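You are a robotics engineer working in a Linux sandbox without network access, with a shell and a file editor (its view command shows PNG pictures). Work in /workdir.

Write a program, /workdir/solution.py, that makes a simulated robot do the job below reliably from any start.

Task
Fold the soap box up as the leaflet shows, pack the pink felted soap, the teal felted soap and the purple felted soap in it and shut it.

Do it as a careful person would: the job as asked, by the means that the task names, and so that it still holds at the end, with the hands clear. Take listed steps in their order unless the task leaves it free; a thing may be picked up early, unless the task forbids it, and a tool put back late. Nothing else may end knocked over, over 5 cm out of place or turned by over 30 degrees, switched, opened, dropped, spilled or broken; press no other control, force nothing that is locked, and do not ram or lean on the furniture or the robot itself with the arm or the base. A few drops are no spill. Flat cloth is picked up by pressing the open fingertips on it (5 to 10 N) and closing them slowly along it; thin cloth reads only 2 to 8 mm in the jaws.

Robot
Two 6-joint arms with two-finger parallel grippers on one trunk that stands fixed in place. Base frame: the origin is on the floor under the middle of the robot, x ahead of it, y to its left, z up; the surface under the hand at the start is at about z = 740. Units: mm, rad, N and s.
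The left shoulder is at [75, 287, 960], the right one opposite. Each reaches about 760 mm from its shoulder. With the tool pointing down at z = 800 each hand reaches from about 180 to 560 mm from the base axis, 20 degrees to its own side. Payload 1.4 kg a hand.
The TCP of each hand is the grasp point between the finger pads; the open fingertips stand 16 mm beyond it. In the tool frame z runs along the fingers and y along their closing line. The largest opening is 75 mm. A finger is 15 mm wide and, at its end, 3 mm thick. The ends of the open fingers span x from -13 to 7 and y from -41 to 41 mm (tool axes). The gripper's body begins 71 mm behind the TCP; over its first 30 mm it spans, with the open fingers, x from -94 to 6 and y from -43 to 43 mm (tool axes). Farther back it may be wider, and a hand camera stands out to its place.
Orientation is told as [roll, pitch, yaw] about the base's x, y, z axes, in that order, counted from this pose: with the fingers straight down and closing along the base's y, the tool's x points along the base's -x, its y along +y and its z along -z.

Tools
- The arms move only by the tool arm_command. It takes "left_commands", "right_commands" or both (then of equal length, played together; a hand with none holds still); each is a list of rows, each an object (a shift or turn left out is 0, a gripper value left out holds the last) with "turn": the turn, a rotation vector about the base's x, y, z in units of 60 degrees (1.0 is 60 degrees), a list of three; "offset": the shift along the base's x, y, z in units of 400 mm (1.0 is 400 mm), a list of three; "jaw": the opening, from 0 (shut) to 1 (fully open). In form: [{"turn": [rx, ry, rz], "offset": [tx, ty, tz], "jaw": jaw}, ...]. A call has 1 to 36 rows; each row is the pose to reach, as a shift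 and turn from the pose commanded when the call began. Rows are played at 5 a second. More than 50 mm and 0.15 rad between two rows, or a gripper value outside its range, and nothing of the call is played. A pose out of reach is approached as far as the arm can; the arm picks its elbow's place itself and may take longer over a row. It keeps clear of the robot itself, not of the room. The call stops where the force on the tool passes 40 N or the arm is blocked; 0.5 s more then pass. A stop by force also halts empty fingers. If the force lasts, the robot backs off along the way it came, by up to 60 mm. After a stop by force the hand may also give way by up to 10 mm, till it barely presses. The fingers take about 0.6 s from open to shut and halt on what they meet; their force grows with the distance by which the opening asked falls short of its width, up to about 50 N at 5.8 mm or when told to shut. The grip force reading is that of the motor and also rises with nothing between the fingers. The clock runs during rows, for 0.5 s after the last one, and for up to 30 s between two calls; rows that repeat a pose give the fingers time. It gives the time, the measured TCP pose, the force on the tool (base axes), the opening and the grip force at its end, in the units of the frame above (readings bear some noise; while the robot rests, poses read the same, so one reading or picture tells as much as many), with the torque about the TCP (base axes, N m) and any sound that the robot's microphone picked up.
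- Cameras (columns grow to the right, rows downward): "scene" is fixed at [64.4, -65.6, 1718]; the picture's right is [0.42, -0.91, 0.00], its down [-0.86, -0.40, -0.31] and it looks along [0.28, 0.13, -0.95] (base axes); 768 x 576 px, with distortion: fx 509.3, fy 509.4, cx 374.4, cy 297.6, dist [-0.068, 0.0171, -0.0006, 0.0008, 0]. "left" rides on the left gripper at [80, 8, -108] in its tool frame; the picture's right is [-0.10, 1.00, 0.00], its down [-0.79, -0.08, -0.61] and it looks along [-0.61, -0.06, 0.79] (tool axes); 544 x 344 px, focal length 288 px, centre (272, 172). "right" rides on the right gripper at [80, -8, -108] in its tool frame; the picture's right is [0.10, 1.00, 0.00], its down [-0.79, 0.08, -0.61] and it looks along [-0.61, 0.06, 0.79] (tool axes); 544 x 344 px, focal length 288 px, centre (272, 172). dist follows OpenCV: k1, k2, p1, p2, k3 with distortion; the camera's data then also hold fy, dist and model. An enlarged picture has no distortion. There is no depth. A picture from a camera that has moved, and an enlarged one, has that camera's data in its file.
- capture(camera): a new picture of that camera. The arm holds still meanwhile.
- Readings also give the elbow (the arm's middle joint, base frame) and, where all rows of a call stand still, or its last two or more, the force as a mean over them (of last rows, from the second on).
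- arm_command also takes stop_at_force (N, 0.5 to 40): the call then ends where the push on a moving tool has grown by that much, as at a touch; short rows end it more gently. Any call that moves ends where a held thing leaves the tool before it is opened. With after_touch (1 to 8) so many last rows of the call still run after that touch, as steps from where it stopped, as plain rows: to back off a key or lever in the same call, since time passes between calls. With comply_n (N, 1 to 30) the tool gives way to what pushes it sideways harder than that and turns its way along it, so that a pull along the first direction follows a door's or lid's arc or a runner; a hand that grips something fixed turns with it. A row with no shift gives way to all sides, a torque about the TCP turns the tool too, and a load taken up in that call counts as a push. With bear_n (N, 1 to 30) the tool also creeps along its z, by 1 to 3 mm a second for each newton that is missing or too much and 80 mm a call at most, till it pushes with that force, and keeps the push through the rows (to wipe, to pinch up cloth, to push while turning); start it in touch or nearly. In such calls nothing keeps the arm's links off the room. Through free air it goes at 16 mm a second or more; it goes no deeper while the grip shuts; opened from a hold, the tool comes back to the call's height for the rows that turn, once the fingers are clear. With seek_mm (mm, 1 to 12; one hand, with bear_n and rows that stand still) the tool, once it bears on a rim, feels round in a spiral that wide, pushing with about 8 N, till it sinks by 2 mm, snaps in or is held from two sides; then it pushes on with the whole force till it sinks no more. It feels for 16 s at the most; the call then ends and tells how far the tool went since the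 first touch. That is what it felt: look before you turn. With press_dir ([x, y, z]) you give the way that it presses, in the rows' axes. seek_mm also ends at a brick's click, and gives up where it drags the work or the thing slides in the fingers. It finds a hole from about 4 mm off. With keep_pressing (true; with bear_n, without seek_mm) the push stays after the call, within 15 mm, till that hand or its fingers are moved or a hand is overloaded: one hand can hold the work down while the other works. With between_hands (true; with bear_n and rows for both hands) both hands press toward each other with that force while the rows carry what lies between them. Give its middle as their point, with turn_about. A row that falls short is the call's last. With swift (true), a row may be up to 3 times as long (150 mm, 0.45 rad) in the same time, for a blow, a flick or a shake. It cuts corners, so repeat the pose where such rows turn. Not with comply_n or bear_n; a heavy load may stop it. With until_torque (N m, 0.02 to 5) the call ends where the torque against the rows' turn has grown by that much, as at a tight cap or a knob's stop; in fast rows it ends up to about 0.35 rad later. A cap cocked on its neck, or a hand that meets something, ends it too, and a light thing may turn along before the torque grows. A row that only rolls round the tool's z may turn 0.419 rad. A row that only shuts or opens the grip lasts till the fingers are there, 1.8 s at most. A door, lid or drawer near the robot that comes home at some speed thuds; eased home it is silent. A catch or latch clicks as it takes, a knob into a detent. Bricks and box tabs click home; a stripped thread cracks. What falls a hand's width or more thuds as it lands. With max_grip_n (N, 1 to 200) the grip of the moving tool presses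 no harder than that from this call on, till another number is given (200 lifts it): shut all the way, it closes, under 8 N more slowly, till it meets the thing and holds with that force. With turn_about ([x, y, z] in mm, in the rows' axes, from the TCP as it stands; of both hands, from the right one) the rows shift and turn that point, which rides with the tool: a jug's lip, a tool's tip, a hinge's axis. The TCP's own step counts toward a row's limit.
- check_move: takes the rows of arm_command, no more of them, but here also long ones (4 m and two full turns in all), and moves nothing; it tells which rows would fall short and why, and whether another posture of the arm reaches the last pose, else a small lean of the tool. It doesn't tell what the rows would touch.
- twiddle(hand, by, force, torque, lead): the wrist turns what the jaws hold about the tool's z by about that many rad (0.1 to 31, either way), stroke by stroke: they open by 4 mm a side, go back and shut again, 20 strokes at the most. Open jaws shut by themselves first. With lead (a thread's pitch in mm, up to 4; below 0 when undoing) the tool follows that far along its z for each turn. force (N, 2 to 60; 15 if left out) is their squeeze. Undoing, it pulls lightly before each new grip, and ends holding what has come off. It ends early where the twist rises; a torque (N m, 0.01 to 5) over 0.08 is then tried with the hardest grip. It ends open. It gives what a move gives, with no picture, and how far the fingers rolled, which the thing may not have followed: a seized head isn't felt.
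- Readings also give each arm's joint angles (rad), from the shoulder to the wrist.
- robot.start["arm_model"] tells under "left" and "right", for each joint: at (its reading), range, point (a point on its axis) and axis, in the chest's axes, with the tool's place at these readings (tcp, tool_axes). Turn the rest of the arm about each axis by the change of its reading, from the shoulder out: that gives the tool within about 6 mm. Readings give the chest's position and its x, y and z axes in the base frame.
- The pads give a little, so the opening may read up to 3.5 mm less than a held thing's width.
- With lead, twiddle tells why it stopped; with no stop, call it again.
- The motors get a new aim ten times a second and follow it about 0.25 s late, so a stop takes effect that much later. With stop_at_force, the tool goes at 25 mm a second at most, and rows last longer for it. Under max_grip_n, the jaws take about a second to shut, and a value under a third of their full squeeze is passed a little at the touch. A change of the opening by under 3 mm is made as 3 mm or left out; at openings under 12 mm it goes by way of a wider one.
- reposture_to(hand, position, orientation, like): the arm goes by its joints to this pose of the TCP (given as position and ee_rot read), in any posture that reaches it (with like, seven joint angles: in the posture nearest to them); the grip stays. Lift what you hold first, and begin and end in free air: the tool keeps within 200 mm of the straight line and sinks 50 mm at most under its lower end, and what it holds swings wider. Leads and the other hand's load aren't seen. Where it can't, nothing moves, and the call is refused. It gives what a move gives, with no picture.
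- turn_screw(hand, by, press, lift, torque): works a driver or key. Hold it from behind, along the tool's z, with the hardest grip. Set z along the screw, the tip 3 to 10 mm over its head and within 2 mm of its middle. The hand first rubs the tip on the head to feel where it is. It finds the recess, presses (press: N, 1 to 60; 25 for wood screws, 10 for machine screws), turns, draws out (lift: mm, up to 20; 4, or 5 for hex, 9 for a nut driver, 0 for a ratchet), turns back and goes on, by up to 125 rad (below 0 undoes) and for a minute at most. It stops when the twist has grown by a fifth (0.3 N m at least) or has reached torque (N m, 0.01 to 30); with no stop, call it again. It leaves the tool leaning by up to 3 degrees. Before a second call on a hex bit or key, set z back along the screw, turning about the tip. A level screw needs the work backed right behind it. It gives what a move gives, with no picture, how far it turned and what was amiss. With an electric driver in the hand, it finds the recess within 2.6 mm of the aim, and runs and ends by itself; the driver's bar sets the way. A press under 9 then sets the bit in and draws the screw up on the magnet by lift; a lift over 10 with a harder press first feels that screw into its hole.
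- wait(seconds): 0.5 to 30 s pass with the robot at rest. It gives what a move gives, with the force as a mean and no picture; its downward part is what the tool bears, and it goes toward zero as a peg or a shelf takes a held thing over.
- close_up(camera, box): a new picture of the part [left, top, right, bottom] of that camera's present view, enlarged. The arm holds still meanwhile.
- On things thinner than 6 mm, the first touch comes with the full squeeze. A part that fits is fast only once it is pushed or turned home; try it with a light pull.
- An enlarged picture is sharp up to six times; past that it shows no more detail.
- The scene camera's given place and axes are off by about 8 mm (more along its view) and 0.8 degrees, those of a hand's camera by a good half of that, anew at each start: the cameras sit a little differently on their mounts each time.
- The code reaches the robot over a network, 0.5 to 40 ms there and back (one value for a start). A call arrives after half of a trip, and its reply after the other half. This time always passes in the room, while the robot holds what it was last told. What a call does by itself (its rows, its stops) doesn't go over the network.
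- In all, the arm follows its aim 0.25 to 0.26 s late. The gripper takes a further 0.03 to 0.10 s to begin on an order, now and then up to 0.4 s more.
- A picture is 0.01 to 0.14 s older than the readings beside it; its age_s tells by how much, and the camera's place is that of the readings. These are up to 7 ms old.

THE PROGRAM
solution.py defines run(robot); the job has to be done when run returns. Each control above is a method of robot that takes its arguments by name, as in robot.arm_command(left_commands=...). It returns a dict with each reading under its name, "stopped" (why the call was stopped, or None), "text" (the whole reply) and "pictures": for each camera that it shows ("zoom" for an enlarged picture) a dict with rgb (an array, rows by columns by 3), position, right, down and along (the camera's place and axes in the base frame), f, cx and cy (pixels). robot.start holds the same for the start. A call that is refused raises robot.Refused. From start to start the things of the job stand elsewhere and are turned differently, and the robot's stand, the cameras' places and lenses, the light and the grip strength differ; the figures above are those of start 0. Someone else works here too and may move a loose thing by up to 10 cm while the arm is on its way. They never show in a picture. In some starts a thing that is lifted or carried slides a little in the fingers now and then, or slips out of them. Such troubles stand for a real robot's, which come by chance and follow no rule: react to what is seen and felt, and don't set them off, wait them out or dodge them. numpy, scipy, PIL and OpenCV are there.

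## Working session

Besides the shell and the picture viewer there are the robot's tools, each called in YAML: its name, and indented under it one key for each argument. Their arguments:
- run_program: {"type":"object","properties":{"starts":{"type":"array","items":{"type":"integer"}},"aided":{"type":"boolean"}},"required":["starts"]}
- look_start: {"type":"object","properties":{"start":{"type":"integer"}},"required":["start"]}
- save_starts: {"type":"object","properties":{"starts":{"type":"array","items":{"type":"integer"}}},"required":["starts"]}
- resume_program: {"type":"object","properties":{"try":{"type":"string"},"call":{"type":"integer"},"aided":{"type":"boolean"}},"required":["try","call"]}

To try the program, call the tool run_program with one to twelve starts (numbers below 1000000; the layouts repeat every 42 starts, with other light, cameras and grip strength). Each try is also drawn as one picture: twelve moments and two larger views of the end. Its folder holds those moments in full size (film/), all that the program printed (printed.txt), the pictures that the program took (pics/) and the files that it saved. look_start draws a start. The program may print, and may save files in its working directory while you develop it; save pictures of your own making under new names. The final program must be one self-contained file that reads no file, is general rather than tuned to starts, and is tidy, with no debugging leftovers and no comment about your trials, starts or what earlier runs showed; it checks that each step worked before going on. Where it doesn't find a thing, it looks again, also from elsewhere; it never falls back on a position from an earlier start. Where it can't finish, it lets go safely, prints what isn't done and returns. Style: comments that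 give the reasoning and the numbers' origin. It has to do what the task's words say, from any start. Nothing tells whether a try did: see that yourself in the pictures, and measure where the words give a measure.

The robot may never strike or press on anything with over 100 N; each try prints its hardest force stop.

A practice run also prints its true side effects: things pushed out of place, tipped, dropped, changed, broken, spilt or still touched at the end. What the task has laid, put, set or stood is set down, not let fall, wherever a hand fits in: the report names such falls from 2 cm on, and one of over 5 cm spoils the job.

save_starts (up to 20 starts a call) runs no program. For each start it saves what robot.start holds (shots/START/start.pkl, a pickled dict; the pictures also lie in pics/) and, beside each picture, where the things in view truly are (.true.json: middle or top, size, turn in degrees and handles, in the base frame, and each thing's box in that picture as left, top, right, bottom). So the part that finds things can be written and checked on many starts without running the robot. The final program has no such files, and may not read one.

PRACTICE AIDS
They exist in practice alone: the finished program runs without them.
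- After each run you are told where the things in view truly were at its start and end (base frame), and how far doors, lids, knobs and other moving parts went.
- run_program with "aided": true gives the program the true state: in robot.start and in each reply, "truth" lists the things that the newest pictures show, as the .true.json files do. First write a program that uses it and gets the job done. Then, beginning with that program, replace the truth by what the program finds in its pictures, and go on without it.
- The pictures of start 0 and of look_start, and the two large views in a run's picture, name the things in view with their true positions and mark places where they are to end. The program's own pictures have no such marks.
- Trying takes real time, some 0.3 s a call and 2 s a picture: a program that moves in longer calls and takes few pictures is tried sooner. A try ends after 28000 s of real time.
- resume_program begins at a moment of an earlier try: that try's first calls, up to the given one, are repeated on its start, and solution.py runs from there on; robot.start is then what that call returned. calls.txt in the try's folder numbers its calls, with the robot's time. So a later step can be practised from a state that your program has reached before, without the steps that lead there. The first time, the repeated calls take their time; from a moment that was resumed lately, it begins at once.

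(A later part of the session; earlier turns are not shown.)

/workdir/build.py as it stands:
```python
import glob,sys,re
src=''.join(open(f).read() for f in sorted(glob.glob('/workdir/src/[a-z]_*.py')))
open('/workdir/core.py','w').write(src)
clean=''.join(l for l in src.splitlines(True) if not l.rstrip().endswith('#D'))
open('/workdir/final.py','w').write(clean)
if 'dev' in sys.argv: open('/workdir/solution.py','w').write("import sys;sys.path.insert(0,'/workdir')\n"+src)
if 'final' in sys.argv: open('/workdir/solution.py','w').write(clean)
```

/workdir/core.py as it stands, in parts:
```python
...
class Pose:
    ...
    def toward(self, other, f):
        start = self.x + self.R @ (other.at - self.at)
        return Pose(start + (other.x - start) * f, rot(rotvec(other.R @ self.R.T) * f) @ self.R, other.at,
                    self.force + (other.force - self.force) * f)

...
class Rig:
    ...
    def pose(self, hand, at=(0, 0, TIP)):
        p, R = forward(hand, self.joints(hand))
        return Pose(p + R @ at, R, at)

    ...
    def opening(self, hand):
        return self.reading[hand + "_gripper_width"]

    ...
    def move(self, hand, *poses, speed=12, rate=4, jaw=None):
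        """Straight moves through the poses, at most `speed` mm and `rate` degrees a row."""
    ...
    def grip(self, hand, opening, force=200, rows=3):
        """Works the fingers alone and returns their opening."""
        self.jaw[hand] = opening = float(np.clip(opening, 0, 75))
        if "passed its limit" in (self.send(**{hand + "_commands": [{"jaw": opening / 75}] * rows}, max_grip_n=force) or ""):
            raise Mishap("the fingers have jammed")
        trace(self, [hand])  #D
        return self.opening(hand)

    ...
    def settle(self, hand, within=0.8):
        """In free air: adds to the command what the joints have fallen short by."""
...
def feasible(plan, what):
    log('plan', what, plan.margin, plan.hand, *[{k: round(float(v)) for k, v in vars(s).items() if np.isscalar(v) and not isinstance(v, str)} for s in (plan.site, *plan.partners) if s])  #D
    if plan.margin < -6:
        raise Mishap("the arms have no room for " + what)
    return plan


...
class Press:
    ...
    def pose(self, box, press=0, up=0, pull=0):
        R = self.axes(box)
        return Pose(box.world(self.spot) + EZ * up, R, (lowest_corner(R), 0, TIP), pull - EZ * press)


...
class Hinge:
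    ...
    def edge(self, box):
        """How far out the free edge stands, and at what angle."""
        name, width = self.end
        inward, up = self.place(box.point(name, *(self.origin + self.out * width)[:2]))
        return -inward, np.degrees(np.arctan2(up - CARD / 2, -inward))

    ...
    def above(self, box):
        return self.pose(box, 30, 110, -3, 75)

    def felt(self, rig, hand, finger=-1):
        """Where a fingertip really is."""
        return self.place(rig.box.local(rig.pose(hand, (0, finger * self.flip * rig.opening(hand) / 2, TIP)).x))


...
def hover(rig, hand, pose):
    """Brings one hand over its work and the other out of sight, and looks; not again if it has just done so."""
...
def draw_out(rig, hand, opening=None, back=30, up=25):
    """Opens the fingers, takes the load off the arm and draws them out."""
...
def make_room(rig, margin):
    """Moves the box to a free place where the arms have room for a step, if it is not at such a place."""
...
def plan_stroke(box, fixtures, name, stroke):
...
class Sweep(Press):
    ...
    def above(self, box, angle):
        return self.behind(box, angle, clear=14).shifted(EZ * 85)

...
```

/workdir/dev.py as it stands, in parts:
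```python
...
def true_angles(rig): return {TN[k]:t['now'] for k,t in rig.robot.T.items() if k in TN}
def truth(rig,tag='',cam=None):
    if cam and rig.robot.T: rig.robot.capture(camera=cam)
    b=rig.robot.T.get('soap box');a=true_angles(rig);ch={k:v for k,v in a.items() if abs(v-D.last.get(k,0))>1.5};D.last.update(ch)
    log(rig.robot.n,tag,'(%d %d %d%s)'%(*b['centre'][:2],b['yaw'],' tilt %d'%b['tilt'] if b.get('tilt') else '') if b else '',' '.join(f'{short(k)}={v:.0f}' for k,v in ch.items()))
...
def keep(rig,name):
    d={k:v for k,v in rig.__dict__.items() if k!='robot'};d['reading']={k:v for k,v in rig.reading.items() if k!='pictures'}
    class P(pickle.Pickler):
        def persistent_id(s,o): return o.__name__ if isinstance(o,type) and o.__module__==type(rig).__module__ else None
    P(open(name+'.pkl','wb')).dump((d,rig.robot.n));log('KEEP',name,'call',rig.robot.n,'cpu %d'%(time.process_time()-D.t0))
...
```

```bash
cd /workdir && cat src/g_pack.py; cat runs/079_start18/log.txt | cut -c1-170 | head -70
```

```text
# ---------------------------------------------------------------- packing

# Places (u, v, yaw) that leave room for the fingers between the soaps, and for wings and flap round them.
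SEATS = [(35, -26, 90), (-35, -26, 90), (0, 49, 0)]
# A soap's middle when it lies on the tray or in the box.
SOAP_Z = TABLE + 15


class Grasp:
    """Poses across a soap's short side. The hand leans along the soap; the fingers may roll a little across it."""

    def __init__(self, flip, lean, rolls, turned):
        self.flip, self.lean, self.rolls, self.turned = flip, lean, rolls, turned

    def pose(self, xy, yaw, roll, up):
        R = turn(EZ, yaw) @ turn(EX, roll) @ turn(EY, self.lean) @ aim(-EZ, EY * self.flip)
        return Pose([*xy, SOAP_Z + up], R, (0, 0, 10))

    def take(self, spot, up=0):
        return self.pose(spot.xy, spot.yaw, self.rolls[0], up)

    def put(self, box, seat, up=0):
        return self.pose(box.world([*seat[:2], 0])[:2], box.yaw + seat[2] + self.turned, self.rolls[1], up)


def plan_grasp(box, fixtures, spot, seat):
    def poses(grasp):
        return [grasp.put(box, seat), grasp.put(box, seat, 80)] + ([grasp.take(spot), grasp.take(spot, 80)] if spot else [])

    options = [(abs(lean) / 6 + (abs(a) + abs(b)) / 3 + 4 * (hand == "left"), hand, Grasp(flip, lean, (a, b), turned))
               for hand, flip, lean, a, b, turned in itertools.product(
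                   HANDS, (1, -1), (0, 12, -12, 24, -24, 34, -34), (0, 8, -8), (0, 8, -8), (0, 180))]
    # The baskets on the bench are 50 mm high.
    return choose(options, poses, np.vstack([fixtures, card_spheres(box)]), 62, floor=48)


def locate_soap(rig, colour):
    """Looks for a soap with the scene camera, then with the hands' cameras over the bench."""
    rig.park()
    spot = find_soap(rig.look("scene"), colour, SOAP_Z)
    places = [(x, y) for y in (-200, -380, 0, 250) for x in (330, 560)]
    while spot.quality < 0.42 and places:
        x, y = places.pop(0)
        hand = HANDS[y <= 0]
        poses = viewpoints(rig, hand, vec(x, y, TABLE))
        if poses:
            rig.travel(hand, poses[len(poses) // 2])
            spot = find_soap(rig.look(hand), colour, SOAP_Z)
    if spot.quality < 0.42:
        raise Mishap("the " + colour + " soap is not to be seen")
    return spot


def look_at_soap(rig, hand, colour, spot, z=SOAP_Z):
    """The soap as the hand's camera has it, with the yaw that is nearest to the expected one."""
    found = find_soap(rig.look(hand), colour, z, spot.xy)
    found = found._replace(yaw=spot.yaw + (found.yaw - spot.yaw + 90) % 180 - 90)
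    log('  soap', colour, found.quality * 100, found.xy, found.yaw, 'expected', spot.xy, spot.yaw, [(t['centre'], t['yaw']) for n, t in rig.robot.new.items() if colour in n])  #D
    return found


def draw_nearer(rig, colour, spot):
    """A soap beyond the reach of a grasp is slid along the tray by two fingertips on its top."""
    way = turn(EZ, spot.yaw) @ EY
    way *= np.sign(way[:2] @ (spot.xy - shoulder("right")[:2]))

    def poses(site, at=spot):
        R = aim(way * sin(site[0]) - EZ * cos(site[0]), np.cross(EZ, way) * site[1])
        top = Pose([*at.xy, SOAP_Z + 13], R, (lowest_corner(R), 0, TIP))
        # Felt slides on wood at 0.4 of the press.
        return [top.shifted(EZ * 50), top.shifted(EZ * 6), top, top.pushing(-EZ * 6),
                *(top.shifted(-way * mm, -EZ * 6 - way * 2.4) for mm in (10, 75))]

    options = [(tilt / 10, "right", (tilt, flip)) for tilt in (20, 30, 40, 50, 58) for flip in (1, -1)]
    site = feasible(choose(options, poses, rig.fixtures, 30), "the " + colour + " soap").site
    rig.travel("right", poses(site)[0], jaw=75)
    found = look_at_soap(rig, "right", colour, spot)
    if found.quality < 0.35 or np.linalg.norm(found.xy - spot.xy) > 30:
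        return
    _, near, *steps = poses(site, found)
    rig.move("right", near, jaw=30)
    rig.settle("right", 1.5)
    rig.move("right", *steps, speed=6)
    draw_out(rig, "right", back=0, up=45)


def set_down(rig, hand, pose):
    rig.move(hand, pose.shifted(EZ * 10))
    rig.settle(hand, 1.5)
    rig.move(hand, pose.shifted(-EZ), speed=6)
    rig.grip(hand, 57)
    rig.move(hand, pose.shifted(EZ * 80), speed=15)


def move_soap(rig, colour, spot, seat):
    """Takes a soap to its seat; returns whether it is seen to lie there."""
    plan = plan_grasp(rig.box, rig.fixtures, spot, seat)
    if plan.margin < 0 and spot.xy[0] > 500:
        return draw_nearer(rig, colour, spot)
    _, hand, grasp, _ = feasible(plan, "the " + colour + " soap")
    rig.park(OTHER[hand])
    rig.travel(hand, grasp.take(spot, 80), jaw=66)
    found = look_at_soap(rig, hand, colour, spot)
    if found.quality < 0.35 or np.linalg.norm(found.xy - spot.xy) > 35 or abs(found.yaw - spot.yaw) > 25:
        return False
    rig.move(hand, grasp.take(found, 30))
    rig.settle(hand, 1.5)
    rig.move(hand, grasp.take(found), speed=8)
    # Felt gives: at 20 N the soap reads 47 to 48 mm.
    if rig.pose(hand, (0, 0, 10)).x[2] > SOAP_Z + 7 or not 40 < rig.grip(hand, 0, 20, rows=6) < 56:
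        draw_out(rig, hand, 66, 0, 70)
        return False
    try:
        rig.move(hand, grasp.take(found, 80))
        rig.travel(hand, grasp.put(rig.box, seat, 80), carrying=True)
        if rig.opening(hand) < 35:
            raise Mishap("the " + colour + " soap has slipped")
        rig.observe(hand)
        # The soap may have slid along the fingers.
        pose, here = grasp.put(rig.box, seat), rig.pose(hand, (0, 0, 10)).x
        held = look_at_soap(rig, hand, colour, Spot(0, here[:2], rig.box.yaw + seat[2]), here[2])
        length = turn(EZ, rig.box.yaw + seat[2]) @ EX
        slid = np.clip((held.xy - here[:2]) @ length[:2], -25, 25) * (held.quality > 0.3)
        set_down(rig, hand, pose.shifted(-length * slid))
    except Mishap:
        if 35 < rig.opening(hand) and rig.jaw[hand] == 0:
            rig.travel(hand, grasp.take(found, 80), carrying=True)
            set_down(rig, hand, grasp.take(found))
        raise
    placed = look_at_soap(rig, hand, colour, Spot(0, pose.x[:2], rig.box.yaw + seat[2]))
    return placed.quality > 0.35 and np.linalg.norm(placed.xy - pose.x[:2]) < 13


def pack(rig):
    """Nearest first, which clears the tray for sliding the farther ones; one that lies askew in the box before all."""
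    for _ in range(9):
        spots = {colour: locate_soap(rig, colour) for colour in SOAPS}
        in_box = {colour: abs(rig.box.local([*spot.xy, 0])[:2]).max() < 70 for colour, spot in spots.items()}
        rig.seated = {colour: seat for colour, seat in rig.seated.items() if in_box[colour]}
        loose = [colour for colour in SOAPS if colour not in rig.seated]
        if not loose:
            return
        colour = min(loose, key=lambda c: np.linalg.norm(spots[c].xy - shoulder("right")[:2]) - 1000 * in_box[c])
        seat = next(seat for seat in SEATS if seat not in rig.seated.values())
        if move_soap(rig, colour, spots[colour], seat):
            rig.seated[colour] = seat
    raise Mishap("the soaps will not go in")


# ---------------------------------------------------------------- shutting

LID_STATES = ([(back, lid) for back in between(0, 90) for lid in (back / 8, back / 2, back)]
              + [(90, lid) for lid in between(12, 90)])


def lever(hinge, box, angle, force=0):
    """The shut fingers are behind the lid, which has swung by this angle; first the back wall turns, then the lid."""
    reach = np.interp(angle, [125, 160], [140, 65])
    place = vec(0, CARD / 2) + WALL * heading(min(angle, 90)) + reach * heading(angle) + 2.5 * heading(angle - 90)
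    roll, lean = (np.interp(angle, [30, 90, 160], keys) for keys in ([-58, -40, -45], [-42, -28, -15]))
    return hinge.tip(box, place, roll, 0, 0, heading(angle + 90) * force * 140 / reach, lean + hinge.lean)


def behind(hinge, box, outside, up, press=0):
    """The shut fingers stand on the table this far behind the back wall, as a stop for the box."""
    return hinge.tip(box, (-outside, up), -18, 0, 0, (0, -press), hinge.lean - 10)


def on_lid(hinge, box, rise, back, roll, opening, force=(0, 0)):
    """One fingertip is on the lid, `back` mm behind the flap; the lid rises to the front by this angle."""
    place = vec(2 * HALF, WALL + CARD / 2) + (LID - back) * heading(rise) + CARD / 2 * heading(rise + 90)
    return hinge.tip(box, place, roll, opening, -1, force)


def tucking(hinge, box, rise, force=3):
    """The other finger lies flat on the flap and holds it at 110 degrees, so that its edge clears the front wall."""
    return on_lid(hinge, box, rise, 52, rise - 20, 50, -force * heading(rise))


def plan_lever(box, fixtures):
    def poses(hinge):
        return ([lever(hinge, box, 8).withdrawn(30), *(lever(hinge, box, a, 1.2) for a in (8, 30, 60, 90, 125, 160)),
                 behind(hinge, box, 6, 1.5, 12)])

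    return choose(hinges("back", ["left"], leans=(0, 10, -10, 20, -20, 32)), poses, fixtures, 0)


def plan_tuck(box, fixtures, back):
    def poses(hinge):
        return [on_lid(hinge, box, 20, 36, 0, 75).shifted(EZ * 50), tucking(hinge, box, 19), tucking(hinge, box, 9),
                on_lid(hinge, box, 0, 48, -1, 75, (0, -6))]

    other = [arm_spheres("left", pose.joints("left"), 0) for pose in (lever(back, box, 160), behind(back, box, 6, 1.5))]
    return choose(hinges("front", ["right"]), poses, np.vstack([fixtures, *other]), 70)


def room_to_finish(box, fixtures):
    """Once the lid is raised, the box is not slid again: its place has to suit all the remaining steps."""
    margin, _, back, _ = plan_lever(box, fixtures)
    if margin < -20:
        return margin
    return min(margin, plan_tuck(box, fixtures, back).margin, plan_flap(box, fixtures).margin,
               *(plan_grasp(box, fixtures, None, seat).margin for seat in SEATS))


def swing_lid(rig, hinge):
    """Pushes the lid over until it is 20 degrees short of shut; the wings go inside the walls on the way."""
    box = rig.box
    start = max(box.angles["back"] + box.angles["lid"] - 8, 1)
    first = lever(hinge, box, start)
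    rig.travel("left", first.withdrawn(30), jaw=0)
    rig.unsure = {BACK: LID_STATES}
    rig.move("left", first)
    rig.move("left", *(lever(hinge, box, a, 1.2) for a in np.linspace(start, 160, int((160 - start) / 5) + 2)[1:]), speed=15)
    rig.belief.angles |= {"back": 90, "lid": 70}


def tuck_flap(rig, hinge, back):
    """The right hand takes the lid over and leads the flap in; the left one keeps the box from sliding."""
    box = rig.box
    rig.move("right", on_lid(hinge, box, 19, 36, 0, 75))
    rig.settle("right", 1.5)
    here = rig.pose("left")
    rig.move("left", here, here.shifted(box.R @ [0, 10, 20]), behind(back, box, 20, 75), behind(back, box, 14, 10), speed=15)
    rig.settle("left")
    rig.move("left", *(behind(back, box, 6, 1.5, press) for press in (0, 4, 12)), speed=4)
    truth(rig, f'stop {hinge.felt(rig, "right")} {hinge.felt(rig, "right", 1)}', 'right')  #D
    keep(rig, 'stop')  #D
    rig.move("right", tucking(hinge, box, 19), jaw=50, speed=4)
    truth(rig, f'in {hinge.felt(rig, "right")} {hinge.felt(rig, "right", 1)}', 'right')  #D
    rig.move("right", *(tucking(hinge, box, rise) for rise in (16, 13, 10, 8)), speed=4)
    truth(rig, f'down {hinge.felt(rig, "right")} {hinge.felt(rig, "right", 1)}', 'right')  #D
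    rig.move("right", tucking(hinge, box, 8, 0), speed=6)
    rig.move("right", on_lid(hinge, box, 7, 48, -2, 75), jaw=75, speed=3)
    rig.move("right", *(on_lid(hinge, box, 0, 48, -1, 75, (0, -press)) for press in (2, 6)), speed=4)
    truth(rig, f'home {hinge.felt(rig, "right")} {hinge.felt(rig, "right", 1)}', 'right')  #D
    rig.wait(3)
    rest = on_lid(hinge, box, 0, 48, -1, 75)
    rig.move("right", rest, rest.shifted(EZ * 35), speed=2)
    draw_out(rig, "left", back=40)


def is_shut(box):
    return box.angles["back"] > 84 and box.angles["back"] + box.angles["lid"] > 176


def shut(rig):
    for _ in range(4):
        if is_shut(rig.box):
            return
        if lid_height(rig.box) < 18:
            fold_flap(rig, SOAP_SIZE[2] + 2)
        back = feasible(plan_lever(rig.box, rig.fixtures), "the lid").site
        hinge = feasible(plan_tuck(rig.box, rig.fixtures, back), "the flap").site
        rig.park("right")
        swing_lid(rig, back)
        rig.travel("right", on_lid(hinge, rig.box, 20, 36, 0, 75).shifted(EZ * 50), jaw=75)
        rig.unsure = {("lid",): between(30, 80)}
        rig.observe("right")
        rig.unsure = {BACK: LID_STATES}
        if rig.box.angles["lid"] < 58:
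            raise Mishap("the wings have caught on the walls")
        tuck_flap(rig, hinge, back)
        rig.belief.angles["flap"] = 85
        hover(rig, "right", on_lid(hinge, rig.box, 20, 0, 0, 75).shifted(EZ * 50))
    if not is_shut(rig.box):
        raise Mishap("the lid does not stay shut")
STEP 0 finding the blank
survey 0.8 [552. 268.] 0 1.0 [380. 224.] 6
6   seen 380 223 5   0.99 | (376 223 6) 
 calibrate left 146.0 152.0 [-0.3  0.1 -0.5  1.  -0.4  1.8] [375.5 221.5]
 calibrate left 243.4 271.2 [-0.4 -0.2  0.1  1.  -0.1  1.8] [372.4 222.4]
 calibrate left 280.0 292.0 [-0.4 -0.1  0.1  0.8 -0.1  1.8] [373.1 222.2]
 calibrate right 302.0 322.0 [-1.5  0.6  0.3  4.1 -0.3  0. ] [371.1 218.8]
 calibrate right 345.2 371.6 [-1.4  0.5  0.5  4.4 -0.5  0. ] [370.9 218.5]
 calibrate right 203.2 223.2 [-1.7  1.  -0.4  4.9 -0.6 -0.4] [371.  218.8]
 check 508.3 512.0
 edge 172.0 0.8 [544. 260.] 0
KEEP s0 call 22 cpu 2
STEP 1 the near side wall
plan the near 13.7 left {'along': 0, 'flip': 1, 'lean': 0, 'roll': 35}
25   seen 371 218 5   0.95 | (376 223 6) 
42   seen 372 218 5 near=10  0.94 | (377 223 6) near=11
plan the near 14.9 left {'along': 0, 'flip': 1, 'lean': 0, 'roll': 35}
59   seen 375 218 5 near=25  0.94 | (380 223 6) near=26
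plan the near 19.9 left {'along': 0, 'flip': 1, 'lean': 0, 'roll': 35}
75   seen 378 219 5 near=72  0.88 | (383 224 6) near=73
77   seen 377 219 5   0.87 | (383 224 6) 
room 1 40.0 16.9 (array([370., 185.]), -4.0)
plan moving the box 37.8 left {'along': 0, 'flip': 1, 'lean': 0, 'roll': 35}
81   seen 378 219 5   0.89 | (383 224 6) 
96   seen 370 183 -4 near=72  0.95 | (376 187 -3) 
plan the near 40.0 left {'along': 0, 'flip': 1, 'lean': 0, 'roll': 35}
99   seen 370 183 -4   0.92 | (376 187 -3) 
109 flat [30.9  5. ] [ 6.3 13.3] (376 187 -3) near=136 NBE=-3 NFE=-3
115   seen 375 182 -4 near=79 NFE=-1 NBE=-4  0.94 | (380 187 -3) near=80 NBE=-1 NFE=-1
plan the near 37.7 left {'along': 0, 'flip': 1, 'lean': 0, 'roll': 35}
125 flat [31.   4.8] [ 4.5 11.2] (381 187 -3) near=136 NBE=-4 NFE=-4
131   seen 380 181 -4 near=82 NFE=-1 NBE=-2  0.88 | (387 185 -3) near=80 NBE=-1 NFE=-1
plan the near 33.0 left {'along': 0, 'flip': 1, 'lean': 0, 'roll': 35}
141 flat [29.7  4.5] [2.6 7.9] (388 185 -3) near=120
147   seen 388 180 -4 near=84 NFE=0 NBE=-1  0.95 | (396 184 -2) near=81
KEEP s1 call 147 cpu 6
STEP 2 the far side wall
149   seen 390 180 -3   0.97 | (396 184 -2) 
room 7 18.0 11.5 (array([355., 185.]), -8.0)
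plan moving the box 47.6 left {'along': 0, 'flip': 1, 'lean': 0, 'roll': 35}
153   seen 388 180 -4   0.94 | (396 184 -2) 
167   seen 354 185 -8 near=81  0.98 | (361 188 -7) 
plan the far 11.2 left {'along': -60, 'flip': 1, 'lean': 0, 'roll': 35}
170   seen 357 183 -8   0.95 | (361 188 -7) 
187   seen 354 185 -9 far=-0  0.96 | (358 189 -8) 
plan the far 11.4 left {'along': -60, 'flip': 1, 'lean': 0, 'roll': 35}
204   seen 352 185 -9 far=0  0.95 | (357 190 -8) 
plan the far 14.3 left {'along': -60, 'flip': 1, 'lean': 0, 'roll': 35}
221   seen 349 186 -10 far=0  0.94 | (354 191 -9) 
plan the far 18.4 left {'along': -60, 'flip': 1, 'lean': 0, 'roll': 35}
238   seen 348 187 -10 far=3  0.95 | (352 191 -9) far=2
plan the far 14.6 left {'along': -60, 'flip': 1, 'lean': 0, 'roll': 35}
MISHAP 246 the fingers have missed the card
251   seen 312 208 -17 far=3  0.86 | (320 210 -16) 
252   seen 312 208 -17   0.86 | (320 210 -16) 
room 8 18.0 22 (array([355., 185.]), -8.0)
plan moving the box 13.3 left {'along': 0, 'flip': 1, 'lean': 0, 'roll': 35}
256   seen 315 206 -17   0.87 | (320 210 -16) 
271   seen 358 182 -8 near=81  0.98 | (361 188 -7) 
plan the far 18.9 left {'along': -60, 'flip': 1, 'lean': 7, 'roll': 35}
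MISHAP 271 row 22 steps farther than a row can; nothing moved
  TEXT 272 ['left hand out of reach, approached as far as the arm can: row 4 (row 4: joint 4 at its end (1 is at the shoulder); short by 15.0 mm and 0.052 rad)']
GIVEUP row 22 steps farther than a row can; nothing moved
```

View /workdir/start0/pics/000_scene.png

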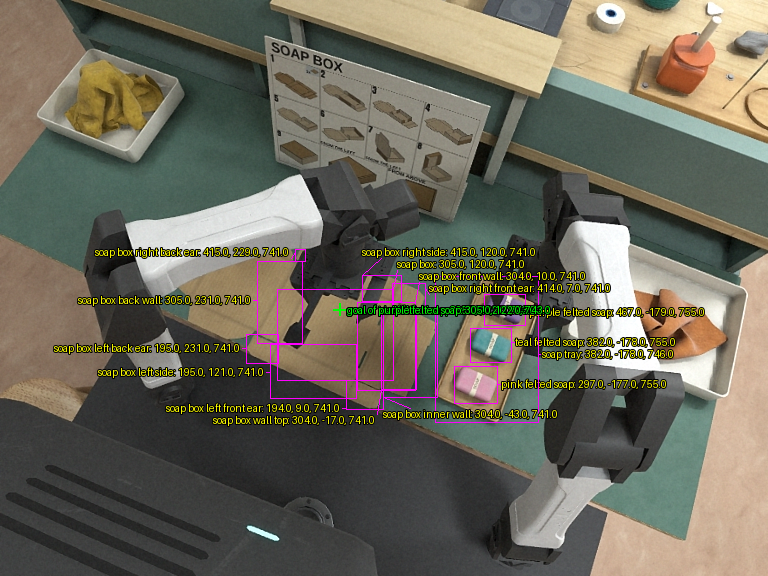

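```bash
cd /workdir && awk '$1>=99 && $1<=112' runs/079_start18/trace.txt; echo; awk '$1>=170 && $1<=186' runs/079_start18/trace.txt; echo; awk '$1>=25 && $1<=41' runs/079_start18/trace.txt
```

```text
100 flatten    l goal -35.8   0.0   9.0 off  -1.7   0.3  -1.1 turn   0.0   0.5   0.1 F   0.0   0.0   0.0 push   0.0   0.1   0.7 jaw 75/74.8 0N |2|
105 flatten    l goal -35.8   0.0   2.5 off  -3.1  -0.0   1.2 turn   0.0   0.4  -0.1 F   0.0   0.0 -15.0 push   0.6  -0.4 -17.1 jaw 75/74.5 0N |18|
106 flatten    l goal -35.8   0.0   4.0 off  -3.6   2.7   1.6 turn   0.8   1.1  -0.2 F   2.0   0.0 -15.0 push   2.0  -0.4 -15.6 jaw 75/73.9 0N |18|
107 flatten    l goal -44.1   0.0   6.2 off -18.9   2.6   1.8 turn   0.1   3.8  -0.4 F   2.0   0.0 -20.0 push   2.6  -0.1 -20.7 jaw 25/26.0 4N |18|
110 flatten    l goal -35.8   0.0   4.0 off -14.1   2.5   0.8 turn   0.3   2.8  -0.7 F   2.0   0.0 -10.5 push   3.2   0.0  -9.8 jaw 69/68.7 0N |8|
111 flatten    l goal -35.8   0.0   5.0 off  -2.7  -1.9   0.5 turn  -0.6   0.7   0.2 F   0.0   0.0   0.0 push   0.3   0.4  -0.2 jaw 75/75.0 0N |3|
112 draw_out   l goal -66.5  -1.6  69.5 off   1.8  -0.5   1.3 turn  -0.2  -0.1   0.3 F   0.0   0.0   0.0 push  -0.3  -0.1  -0.9 jaw 75/75.0 0N |2|

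171 prise      l goal  76.5 -60.0   9.0 off  -0.3  -1.1   1.0 turn  -0.4  -0.4   0.2 F   0.0   0.0   0.0 push   0.1   0.2  -0.4 jaw 64/63.0 0N |5|
176 prise      l goal  92.5 -60.0   1.7 off   0.8  -0.3   2.0 turn   0.0  -0.3  -0.2 F   0.0   0.0  -4.0 push   0.0   0.1  -4.7 jaw 64/62.8 0N |9|
177 prise      l goal  92.5 -60.0   1.7 off  -0.0  -0.3   2.0 turn  -0.0  -0.0  -0.3 F   0.0   0.0  -4.0 push   0.1   0.1  -4.7 jaw 52/51.9 0N |6|
178 prise      l goal  95.5 -60.0   1.8 off  -0.3  -2.8   2.4 turn  -0.1  -0.2  -0.3 F  -2.0   0.0 -14.0 push  -1.7   0.5 -14.9 jaw 52/51.9 0N |15|
179 prise      l goal  95.5 -60.0   1.8 off   0.1  -3.1   2.7 turn  -0.2  -0.3  -0.3 F  -2.0   0.0 -14.0 push  -1.7   0.5 -15.1 jaw 46/46.8 6N |16|
180 prise      l goal  84.5 -60.0   4.0 off  -0.1  -4.9   2.1 turn  -1.3   0.3  -0.4 F  -2.0   0.0 -14.0 push  -0.5   0.6 -15.9 jaw 46/44.9 0N |13|
182 prise      l goal  84.5 -60.0   6.0 off   1.2   0.6   1.6 turn   0.1  -0.5  -0.1 F   0.0   0.0   0.0 push   0.1  -0.1  -0.6 jaw 46/45.8 0N |4|
183 draw_out   l goal  84.5 -60.0   6.0 off   3.6   0.3   2.4 turn   0.1  -1.0  -0.0 F   0.0   0.0   0.0 push  -0.3  -0.1  -0.5 jaw 60/59.8 0N |1|
184 draw_out   l goal 101.5 -59.7  69.7 off   0.2   1.3   0.4 turn   0.2  -0.0  -0.2 F   0.0   0.0   0.0 push  -0.0  -0.2  -0.1 jaw 60/59.8 0N |3|

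26 prise      l goal -76.5   0.0   9.0 off  -2.2   1.0  -1.3 turn   0.1   0.3  -0.1 F   0.0   0.0   0.0 push  -0.1   0.2   1.3 jaw 64/64.0 0N |3|
31 prise      l goal -92.5   0.0   1.7 off  -1.2  -0.0   1.0 turn   0.1   0.4  -0.1 F   0.0   0.0  -4.0 push   0.6  -0.6  -6.9 jaw 64/63.8 0N |11|
32 prise      l goal -92.5   0.0   1.7 off  -0.1  -0.8   1.5 turn  -0.1   0.1  -0.1 F   0.0   0.0  -4.0 push   0.6  -0.6  -7.0 jaw 52/53.1 6N |11|
33 prise      l goal -95.5   0.0   1.8 off   0.1   0.4   0.9 turn  -0.1   0.1   0.2 F   2.0  -0.0 -14.0 push   2.4  -0.7 -16.2 jaw 52/53.1 7N |18|
34 prise      l goal -95.5   0.0   1.8 off  -1.1   0.4   0.9 turn  -0.2   0.2   0.2 F   2.0  -0.0 -14.0 push   2.6  -0.8 -16.8 jaw 46/48.1 11N |19|
35 prise      l goal -84.5   0.0   4.0 off  -1.4   1.6   1.4 turn   0.3   0.3  -0.2 F   2.0  -0.0 -14.0 push   1.9  -0.4 -14.7 jaw 46/45.1 0N |17|
37 prise      l goal -84.5   0.0   6.0 off   1.3  -2.8   2.8 turn  -0.4   0.0  -0.4 F   0.0   0.0   0.0 push  -0.2   0.1  -2.1 jaw 46/46.2 0N |1|
38 draw_out   l goal -84.5   0.0   6.0 off   1.8  -1.8   2.8 turn  -0.4   0.0  -0.1 F   0.0   0.0   0.0 push  -0.2  -0.2  -2.4 jaw 60/60.1 0N |3|
39 draw_out   l goal -96.7  -1.5  69.9 off   2.3  -1.0   0.2 turn  -0.2  -0.2  -0.1 F   0.0   0.0   0.0 push  -0.3   0.1  -0.2 jaw 60/60.1 0N |4|
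```

```bash
cd /workdir && cat > solution.py <<'E'
import numpy as np
def run(robot):
    robot.close_up(camera="left", box=[150,100,400,260])
    robot.capture(camera="scene")
    print({k:v for k,v in robot.start.items() if k.startswith('left')})
E
sed -n '172,183p' runs/079_start18/calls.txt | cut -c1-150; ls runs/079_start0/pics | head -30; cat gauge2.py | head -40; grep -h calibrate runs/079_start{0,7,14}/log.txt | cut -c1-100
```

```text
172 281.2 s arm_command
173 281.9 s arm_command
174 282.6 s arm_command
175 283.3 s arm_command
176 285.1 s arm_command
177 286.2 s arm_command
178 288.7 s arm_command
179 289.8 s arm_command
180 293.1 s arm_command
181 296.6 s wait
182 299.0 s arm_command
183 300.3 s arm_command
000_left.json
000_left.png
000_right.json
000_right.png
000_scene.json
000_scene.png
006_scene.json
006_scene.png
007_zoom.json
007_zoom.png
009_left.json
009_left.png
016_scene.json
016_scene.png
017_zoom.json
017_zoom.png
019_left.json
019_left.png
022_left.json
022_left.png
024_left.json
024_left.png
029_right.json
029_right.png
031_right.json
031_right.png
034_right.json
034_right.png
037_zoom.json
037_zoom.png
import sys,json,pickle,glob
from core import *
import dev
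from PIL import Image
run='074_start25'
vs,bd,uns,T,tb=pickle.load(open(f'runs/{run}/v0006.pkl','rb'))
B=Belief();B.__dict__.update(bd)
B=B.followed([dev.unpack(x,View) for x in vs],{},30,6);print(B.box.xy)
st=pickle.load(open('shots/25/start.pkl','rb'))
q0=np.array(st['left_joint angles'])[[0,1,3,4,5,6]]
v0=View(st['pictures']['left'],'left',np.ones(3),q0)
I=[];g=None
for pic in ('009_left','012_left'):
    P=json.load(open(f'runs/{run}/pics/{pic}.json'));P['rgb']=np.array(Image.open(f'runs/{run}/pics/{pic}.png').convert('RGB'))
    Rc=np.array([P['right'],P['down'],P['along']]).T;R=Rc@v0.mount[1].T;p=np.array(P['position'])-R@v0.mount[0]
    q=inverse('left',p,R);g=white_balance(P) if g is None else g;v=View(P,'left',g,q);print(np.round(v.mount[0],1),P['position'],q);v.correct(B.state);v.cover(arm_spheres('left',q+B.offsets('left')))
    if not I: B.learn_mount(v,finger_tips(v))
    B=B.fitted([v],reaches=(24,16,10,6,4,3,3))
    print(agreement(B.box,[v]),g)
    _,_,px,normal,backed=visible_edges(B.box,v)
    s=edge_strength(v,px,normal,backed,1.5)[1].max(1)
    im=cv2.resize(np.clip(v.rgb,0,255).astype(np.uint8),None,fx=1.5,fy=1.5)
    for p,k in zip(px,s): cv2.circle(im,tuple(int(round(x)) for x in (p+.5)*1.5-.5),1,(255,0,0) if k<.05 else (255,255,0) if k<.4 else (0,0,255),-1)
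    I.append(im[...,::-1])
cv2.imwrite('tmp/a.png',np.hstack(I))
 calibrate left 33.2 200.6 [-0.6 -0.6 -0.7 -0.4  1.8  0.9] [292.1 116.2]
 calibrate left 137.5 165.2 [ 0.7 -0.1 -1.4  5.3  0.9 -0.9] [294.1 131.7]
 calibrate left 117.9 193.8 [ 0.5  0.4 -3.3  4.2  0.8 -3.5] [307.9 114.8]
 calibrate left 116.6 176.4 [ 0.5  0.5 -3.5  4.3  0.8 -3.5] [307.9 114.7]
 calibrate right 209.6 218.0 [-1.6  0.5  1.1  0.9  0.4 -3. ] [305.9 114.8]
 calibrate right 170.2 235.8 [-1.6  0.3  1.2  1.4  0.2 -2.6] [304.9 114.5]
 calibrate right 107.9 123.0 [-1.5  0.3  1.1  1.8  0.2 -2.1] [303.8 113.6]
 calibrate left 184.2 193.8 [ 0.4 -0.1 -0.5 -0.4  1.6  1.3] [491.5 125.6]
 calibrate left 216.1 225.0 [ 0.3  0.  -0.3 -0.9  1.7  1. ] [492.6 129.3]
 calibrate left 244.0 261.0 [ 0.3 -0.  -0.2 -1.   1.6  1.1] [492.5 129.2]
 calibrate right 127.4 238.0 [ 4.   0.8  0.1 -3.2  5.  -2.1] [495.6 126.3]
 calibrate left 183.1 193.4 [ 0.6 -0.1 -0.5 -0.2  1.7  1.3] [491.7 126. ]
 calibrate left 226.1 239.0 [ 0.5 -0.  -0.3 -0.7  1.5  1.3] [491.8 128.4]
 calibrate left 234.5 253.0 [ 0.5 -0.3  0.2 -1.   1.6  1.4] [490.9 129. ]
 calibrate right 124.7 194.0 [  2.8  -0.4  -2.2  -2.7  -0.8 -20.3] [488.2 121.3]
 calibrate right 40.0 150.8 [  2.4  -1.   -2.   -2.5  -2.5 -21. ] [490.1 125.4]
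 calibrate left 126.2 135.6 [-0.4  0.4 -0.   0.5  0.2 -0.9] [490.5  91.9]
 calibrate left 280.1 306.2 [-0.5  0.7 -0.5  1.8 -0.8 -1.1] [483.3  92. ]
 calibrate left 216.0 234.0 [-0.8  0.7 -0.3  1.8 -0.8 -1.5] [483.3  94. ]
 calibrate right 166.3 241.2 [2.6 0.5 1.  1.7 3.1 3.6] [487.8  93.9]
 calibrate right 16.2 230.8 [ 2.7  0.3  3.4 -2.3  4.5  2.6] [490.7  99. ]
 calibrate left 126.4 136.8 [-0.4  0.3 -0.1  0.6  0.2 -0.9] [490.8  91.9]
 calibrate left 279.7 305.8 [-0.6  0.6 -0.6  1.9 -0.7 -1.2] [483.9  92.8]
 calibrate left 215.0 232.0 [-0.9  0.6 -0.5  1.9 -0.8 -1.7] [484.4  94.7]
 calibrate right 211.3 332.2 [ 1.  -4.8 -0.9  8.1  2.9 -2.2] [488.9  98.2]
 calibrate right 100.4 189.2 [ 1.2 -5.3  1.5  5.   3.4 -2.2] [488.3  97.1]
```

resume_program:
  try: "079_start18"
  call: 179
  aided: true

```text
start 18: the program ran to its end; ended at 290 s after 2 calls; force stops 0; side effects: soap box is still touched; soap box right side is still touched; picture: runs/080_start18/film.png
truly, at the start (base frame, mm): soap box middle [376.0, 223.0, 741.0], turned 6.0 degrees; pink felted soap middle [392.0, -99.0, 755.0], turned -94.0 degrees; soap box inside top [376.0, 225.0, 743.0], turned 6.0 degrees; teal felted soap middle [477.0, -104.0, 755.0], turned -94.0 degrees; purple felted soap middle [562.0, -109.0, 755.0], turned -94.0 degrees; soap box left side middle [266.0, 212.0, 741.0], turned to 0.0 degrees (shut 90.0, open 0.0); soap box left back ear middle [255.0, 321.0, 741.0], turned to 0.0 degrees (shut 90.0, open 0.0); soap box back wall middle [365.0, 333.0, 741.0], turned to -0.0 degrees (shut 90.0, open 0.0); soap box front wall middle [387.0, 113.0, 741.0], turned to -0.0 degrees (shut 90.0, open 0.0); soap box left front ear middle [278.0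, 100.0, 741.0], turned to -0.0 degrees (shut 90.0, open 0.0); soap box wall top middle [390.0, 87.0, 741.0], turned to -0.0 degrees (shut 90.0, open 0.0); soap box right side middle [486.0, 234.0, 741.0], turned to 0.0 degrees (shut 90.0, open 0.0); soap box inner wall middle [393.0, 60.0, 741.0], turned to 0.0 degrees (shut 90.0, open 0.0); soap box right back ear middle [474.0, 343.0, 741.0], turned to 0.0 degrees (shut 90.0, open 0.0); leaflet middle [601.0, 267.0, 888.0], turned -90.0 degrees; soap box right front ear middle [497.0, 122.0, 741.0], turned to -0.0 degrees (shut 90.0, open 0.0)
truly, at the end (base frame, mm): soap box middle [360.0, 188.0, 742.0], turned -7.0 degrees; pink felted soap middle [392.0, -99.0, 755.0], turned -94.0 degrees; soap box inside top [360.0, 190.0, 743.0], turned -7.0 degrees; teal felted soap middle [477.0, -104.0, 755.0], turned -94.0 degrees; purple felted soap middle [562.0, -109.0, 755.0], turned -94.0 degrees; soap box right front ear middle [455.0, 63.0, 742.0], turned to 0.4 degrees (shut 90.0, open 0.0); soap box right side middle [469.0, 175.0, 742.0], turned to 0.7 degrees (shut 90.0, open 0.0); soap box front wall middle [346.0, 79.0, 742.0], turned to 0.1 degrees (shut 90.0, open 0.0); soap box wall top middle [343.0, 52.0, 742.0], turned to -0.0 degrees (shut 90.0, open 0.0); soap box inner wall middle [340.0, 26.0, 742.0], turned to -0.0 degrees (shut 90.0, open 0.0); soap box right back ear middle [483.0, 284.0, 742.0], turned to 0.0 degrees (shut 90.0, open 0.0); soap box back wall middle [374.0, 298.0, 742.0], turned to 0.0 degrees (shut 90.0, open 0.0); soap box left front ear middle [256.0, 88.0, 765.0], turned to -0.7 degrees (shut 90.0, open 0.0); soap box left side middle [271.0, 200.0, 765.0], turned to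 80.6 degrees (shut 90.0, open 0.0); leaflet middle [601.0, 267.0, 888.0], turned -90.0 degrees; soap tray middle [477.0, -104.0, 746.0], turned -94.0 degrees
truly, parts that move: soap box left side turns from 90 (shut) to 0 (open) degrees: 0 at the start, 0 to 136.2 on the way, 80.6 at the end; soap box left back ear turns from 90 (shut) to 0 (open) degrees: 0 at the start, -4.8 to 0 on the way, -0.6 at the end; soap box back wall turns from 90 (shut) to 0 (open) degrees: -0 at the start, -0.7 to 0.1 on the way, 0 at the end; soap box front wall turns from 90 (shut) to 0 (open) degrees: -0 at the start, -0 to 0.3 on the way, 0.1 at the end; soap box left front ear turns from 90 (shut) to 0 (open) degrees: -0 at the start, -4.8 to 0.1 on the way, -0.7 at the end; soap box wall top turns from 90 (shut) to 0 (open) degrees: -0 at the start, -0 to -0 on the way, -0 at the end; soap box right side turns from 90 (shut) to 0 (open) degrees: 0 at the start, 0 to 0.7 on the way, 0.7 at the end; soap box inner wall turns from 90 (shut) to 0 (open) degrees: 0 at the start, 0 to 0 on the way, -0 at the end
{'left_position': [460.5, 105.8, 756.0], 'left_ee_rot': [-0.04, -0.012, -1.75], 'left_contact_force': [1.9, -0.7, 16.0], 'left_mean force': [2.08, -0.31, 16.14], 'left_moment': [0.07, 0.36, -0.02], 'left_gripper_width': 46.8, 'left_gripper_force': 6.1, 'left_joint angles': [0.536, 0.983, 0.0, 1.278, 0.915, 1.545, -1.216], 'left_elbow': [266.0, 177.8, 1106.0], "left joints allow a turn about the tool's z of": [0.698, -3.316]}
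```

```bash
cd /workdir && ls runs/080_start18/pics | tail -4; cat mont.py
```

```text
214_zoom.json
214_zoom.png
215_scene.json
215_scene.png
import sys,glob,os,numpy as np,cv2
from PIL import Image
# mont.py pattern [cols] [width] [run]
runs=sorted(glob.glob('/workdir/runs/*'),key=lambda d:int(os.path.basename(d).split('_')[0]))
d=runs[-1] if len(sys.argv)<5 else [r for r in runs if os.path.basename(r).startswith(sys.argv[4])][0]
f=[]
for p in sys.argv[1].split(','): f+=sorted(glob.glob(d+'/'+p))
cols=int(sys.argv[2]) if len(sys.argv)>2 else 3;w=int(sys.argv[3]) if len(sys.argv)>3 else 500
I=[]
for x in f:
    a=np.array(Image.open(x).convert('RGB'));a=cv2.resize(a,(w,int(w*a.shape[0]/a.shape[1])),interpolation=cv2.INTER_AREA)
    cv2.putText(a,os.path.basename(x)[:-4],(4,14),0,.5,(255,255,0),1);I.append(a)
h=max(a.shape[0] for a in I);I=[np.pad(a,((0,h-a.shape[0]),(0,0),(0,0))) for a in I]
while len(I)%cols:I.append(I[0]*0)
Image.fromarray(np.vstack([np.hstack(I[i:i+cols]) for i in range(0,len(I),cols)])).save('/workdir/tmp/a.png');print(len(f))
```

View /workdir/runs/080_start18/pics/214_zoom.png

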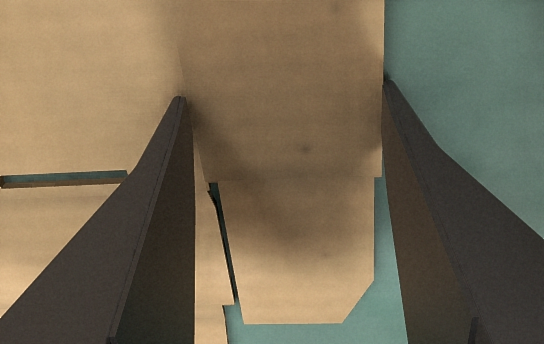

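```bash
cd /workdir && cat > x1.py <<'E'
def prise2(rig, hand, hinge):
    box = rig.box
    reach = hinge.edge(box)[0]
    wide, near, tight = reach + 17, reach + 5, reach + 2
    rig.move(hand, hinge.pose(box, 10, 9, -3, wide), speed=10, jaw=wide)
    rig.settle(hand)
    keep(rig,'low')
    def T(tag): truth(rig, f'{tag} {hinge.felt(rig, hand)} {hinge.felt(rig, hand, 1)} {rig.opening(hand):.1f} {rig.reading[hand+"_gripper_force"]:.0f}N {true_angles(rig).get(hinge.name)}', hand)
    rig.move(hand, *(hinge.pose(box, 10, 2.5, -3, wide, press, 0.25) for press in (0, 4)), speed=4);T('down')
    rig.grip(hand, near, rows=2)
    rig.move(hand, hinge.pose(box, 4, 2.5, -3, near, 4, 0.25), hinge.pose(box, 4, 2.5, -3, near, 14, 0.25, 2), speed=5);T('press')
    rig.grip(hand, reach - 1);T('grip')
    a=rig.goal[hand];b=hinge.pose(box, 2, 4, hinge.roll, tight, 14, 0, 2)
    for f in (.1,.2,.3,.45,.7,1):
        rig.move(hand, a.toward(b,f), rate=2, speed=8);T('roll%.1f'%f)
    rig.move(hand, hinge.pose(box, 2, 4, 18, tight, 5), hinge.pose(box, 2, 6, 18, tight), rate=5)
    draw_out(rig, hand, reach + 13)
make_room(rig, lambda box, fixtures: plan_stroke(box, fixtures, 'far', prise).margin)
_, hand, hinge, _ = feasible(plan_stroke(rig.box, rig.fixtures, 'far', prise), "far")
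hover(rig, hand, hinge.above(rig.box))
prise2(rig,hand,hinge)
E
echo '{"resume":"079/s1","step":99,"last":0,"code":"x1.py"}' > cfg.json; python3 build.py dev; grep -n "exec" dev.py
```

```text
62:        if 'code' in cfg: exec(open('/workdir/'+cfg['code']).read(),G|{'rig':rig})
```

resume_program:
  try: "079_start18"
  call: 147
  aided: true

```text
start 18: the program crashed; ended at 271 s after 21 calls; force stops 0; side effects: none; picture: runs/081_start18/film.png
truly, at the start (base frame, mm): soap box middle [376.0, 223.0, 741.0], turned 6.0 degrees; pink felted soap middle [392.0, -99.0, 755.0], turned -94.0 degrees; soap box inside top [376.0, 225.0, 743.0], turned 6.0 degrees; teal felted soap middle [477.0, -104.0, 755.0], turned -94.0 degrees; purple felted soap middle [562.0, -109.0, 755.0], turned -94.0 degrees; soap box left side middle [266.0, 212.0, 741.0], turned to 0.0 degrees (shut 90.0, open 0.0); soap box left back ear middle [255.0, 321.0, 741.0], turned to 0.0 degrees (shut 90.0, open 0.0); soap box back wall middle [365.0, 333.0, 741.0], turned to -0.0 degrees (shut 90.0, open 0.0); soap box front wall middle [387.0, 113.0, 741.0], turned to -0.0 degrees (shut 90.0, open 0.0); soap box left front ear middle [278.0, 100.0, 741.0], turned to -0.0 degrees (shut 90.0, open 0.0); soap box wall top middle [390.0, 87.0, 741.0], turned to -0.0 degrees (shut 90.0, open 0.0); soap box right side middle [486.0, 234.0, 741.0], turned to 0.0 degrees (shut 90.0, open 0.0); soap box inner wall middle [393.0, 60.0, 741.0], turned to 0.0 degrees (shut 90.0, open 0.0); soap box right back ear middle [474.0, 343.0, 741.0], turned to 0.0 degrees (shut 90.0, open 0.0); leaflet middle [601.0, 267.0, 888.0], turned -90.0 degrees; soap box right front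 ear middle [497.0, 122.0, 741.0], turned to -0.0 degrees (shut 90.0, open 0.0)
truly, at the end (base frame, mm): soap box middle [362.0, 188.0, 742.0], turned -7.0 degrees; pink felted soap middle [392.0, -99.0, 755.0], turned -94.0 degrees; soap box inside top [362.0, 190.0, 743.0], turned -7.0 degrees; teal felted soap middle [477.0, -104.0, 755.0], turned -94.0 degrees; purple felted soap middle [562.0, -109.0, 755.0], turned -94.0 degrees; soap box left lid wing middle [291.0, 418.0, 742.0], turned to 0.0 degrees (shut 90.0, open 0.0); soap box left back ear middle [286.0, 309.0, 765.0], turned to -0.6 degrees (shut 90.0, open 0.0); soap box lid flap middle [403.0, 501.0, 742.0], turned to 0.0 degrees (shut 90.0, open 0.0); soap box lid middle [390.0, 402.0, 741.0], turned to -0.0 degrees (shut 90.0, open 0.0); soap box back wall middle [376.0, 298.0, 742.0], turned to 0.0 degrees (shut 90.0, open 0.0); soap box left side middle [272.0, 200.0, 765.0], turned to 80.8 degrees (shut 90.0, open 0.0); napkin basket middle [520.0, -410.0, 765.0], turned -90.0 degrees; soap box right lid wing middle [489.0, 392.0, 742.0], turned to 0.1 degrees (shut 90.0, open 0.0); soap box right back ear middle [485.0, 283.0, 742.0], turned to 0.0 degrees (shut 90.0, open 0.0)
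truly, parts that move: soap box left side turns from 90 (shut) to 0 (open) degrees: 0 at the start, 0 to 136.2 on the way, 80.8 at the end; soap box left back ear turns from 90 (shut) to 0 (open) degrees: 0 at the start, -4.8 to 0 on the way, -0.6 at the end; soap box back wall turns from 90 (shut) to 0 (open) degrees: -0 at the start, -0.7 to 0.1 on the way, 0 at the end; soap box front wall turns from 90 (shut) to 0 (open) degrees: -0 at the start, -0 to 0.3 on the way, 0.2 at the end; soap box left front ear turns from 90 (shut) to 0 (open) degrees: -0 at the start, -4.8 to 0.1 on the way, -0.7 at the end; soap box wall top turns from 90 (shut) to 0 (open) degrees: -0 at the start, -0 to -0 on the way, -0 at the end; soap box right side turns from 90 (shut) to 0 (open) degrees: 0 at the start, 0 to 0.3 on the way, 0.3 at the end; soap box inner wall turns from 90 (shut) to 0 (open) degrees: 0 at the start, 0 to 0 on the way, -0 at the end
Traceback (most recent call last):
  File "solution.py", line 2165, in run
    return dev_run(robot, globals())  #D
  File "/workdir/dev.py", line 62, in dev_run
    if 'code' in cfg: exec(open('/workdir/'+cfg['code']).read(),G|{'rig':rig})
                      ~~~~^^^^^^^^^^^^^^^^^^^^^^^^^^^^^^^^^^^^^^^^^^^^^^^^^^^^
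  File "<string>", line 20, in <module>
  File "solution.py", line 1270, in hover
    rig.travel(hand, pose, jaw=75)
    ~~~~~~~~~~^^^^^^^^^^^^^^^^^^^^
  File "solution.py", line 1076, in travel
    self.play({hand: path}, jaws)
    ~~~~~~~~~^^^^^^^^^^^^^^^^^^^^
  File "solution.py", line 933, in play
    trouble = self.send(**call, **options)
  File "solution.py", line 945, in send
    self.reading = self.robot.arm_command(**call)
                   ~~~~~~~~~~~~~~~~~~~~~~^^^^^^^^
  File "/workdir/dev.py", line 17, in f
    d=getattr(s._r,k)(**kw);s.n+=1
Refused: row 22 steps farther than a row can; nothing moved
```

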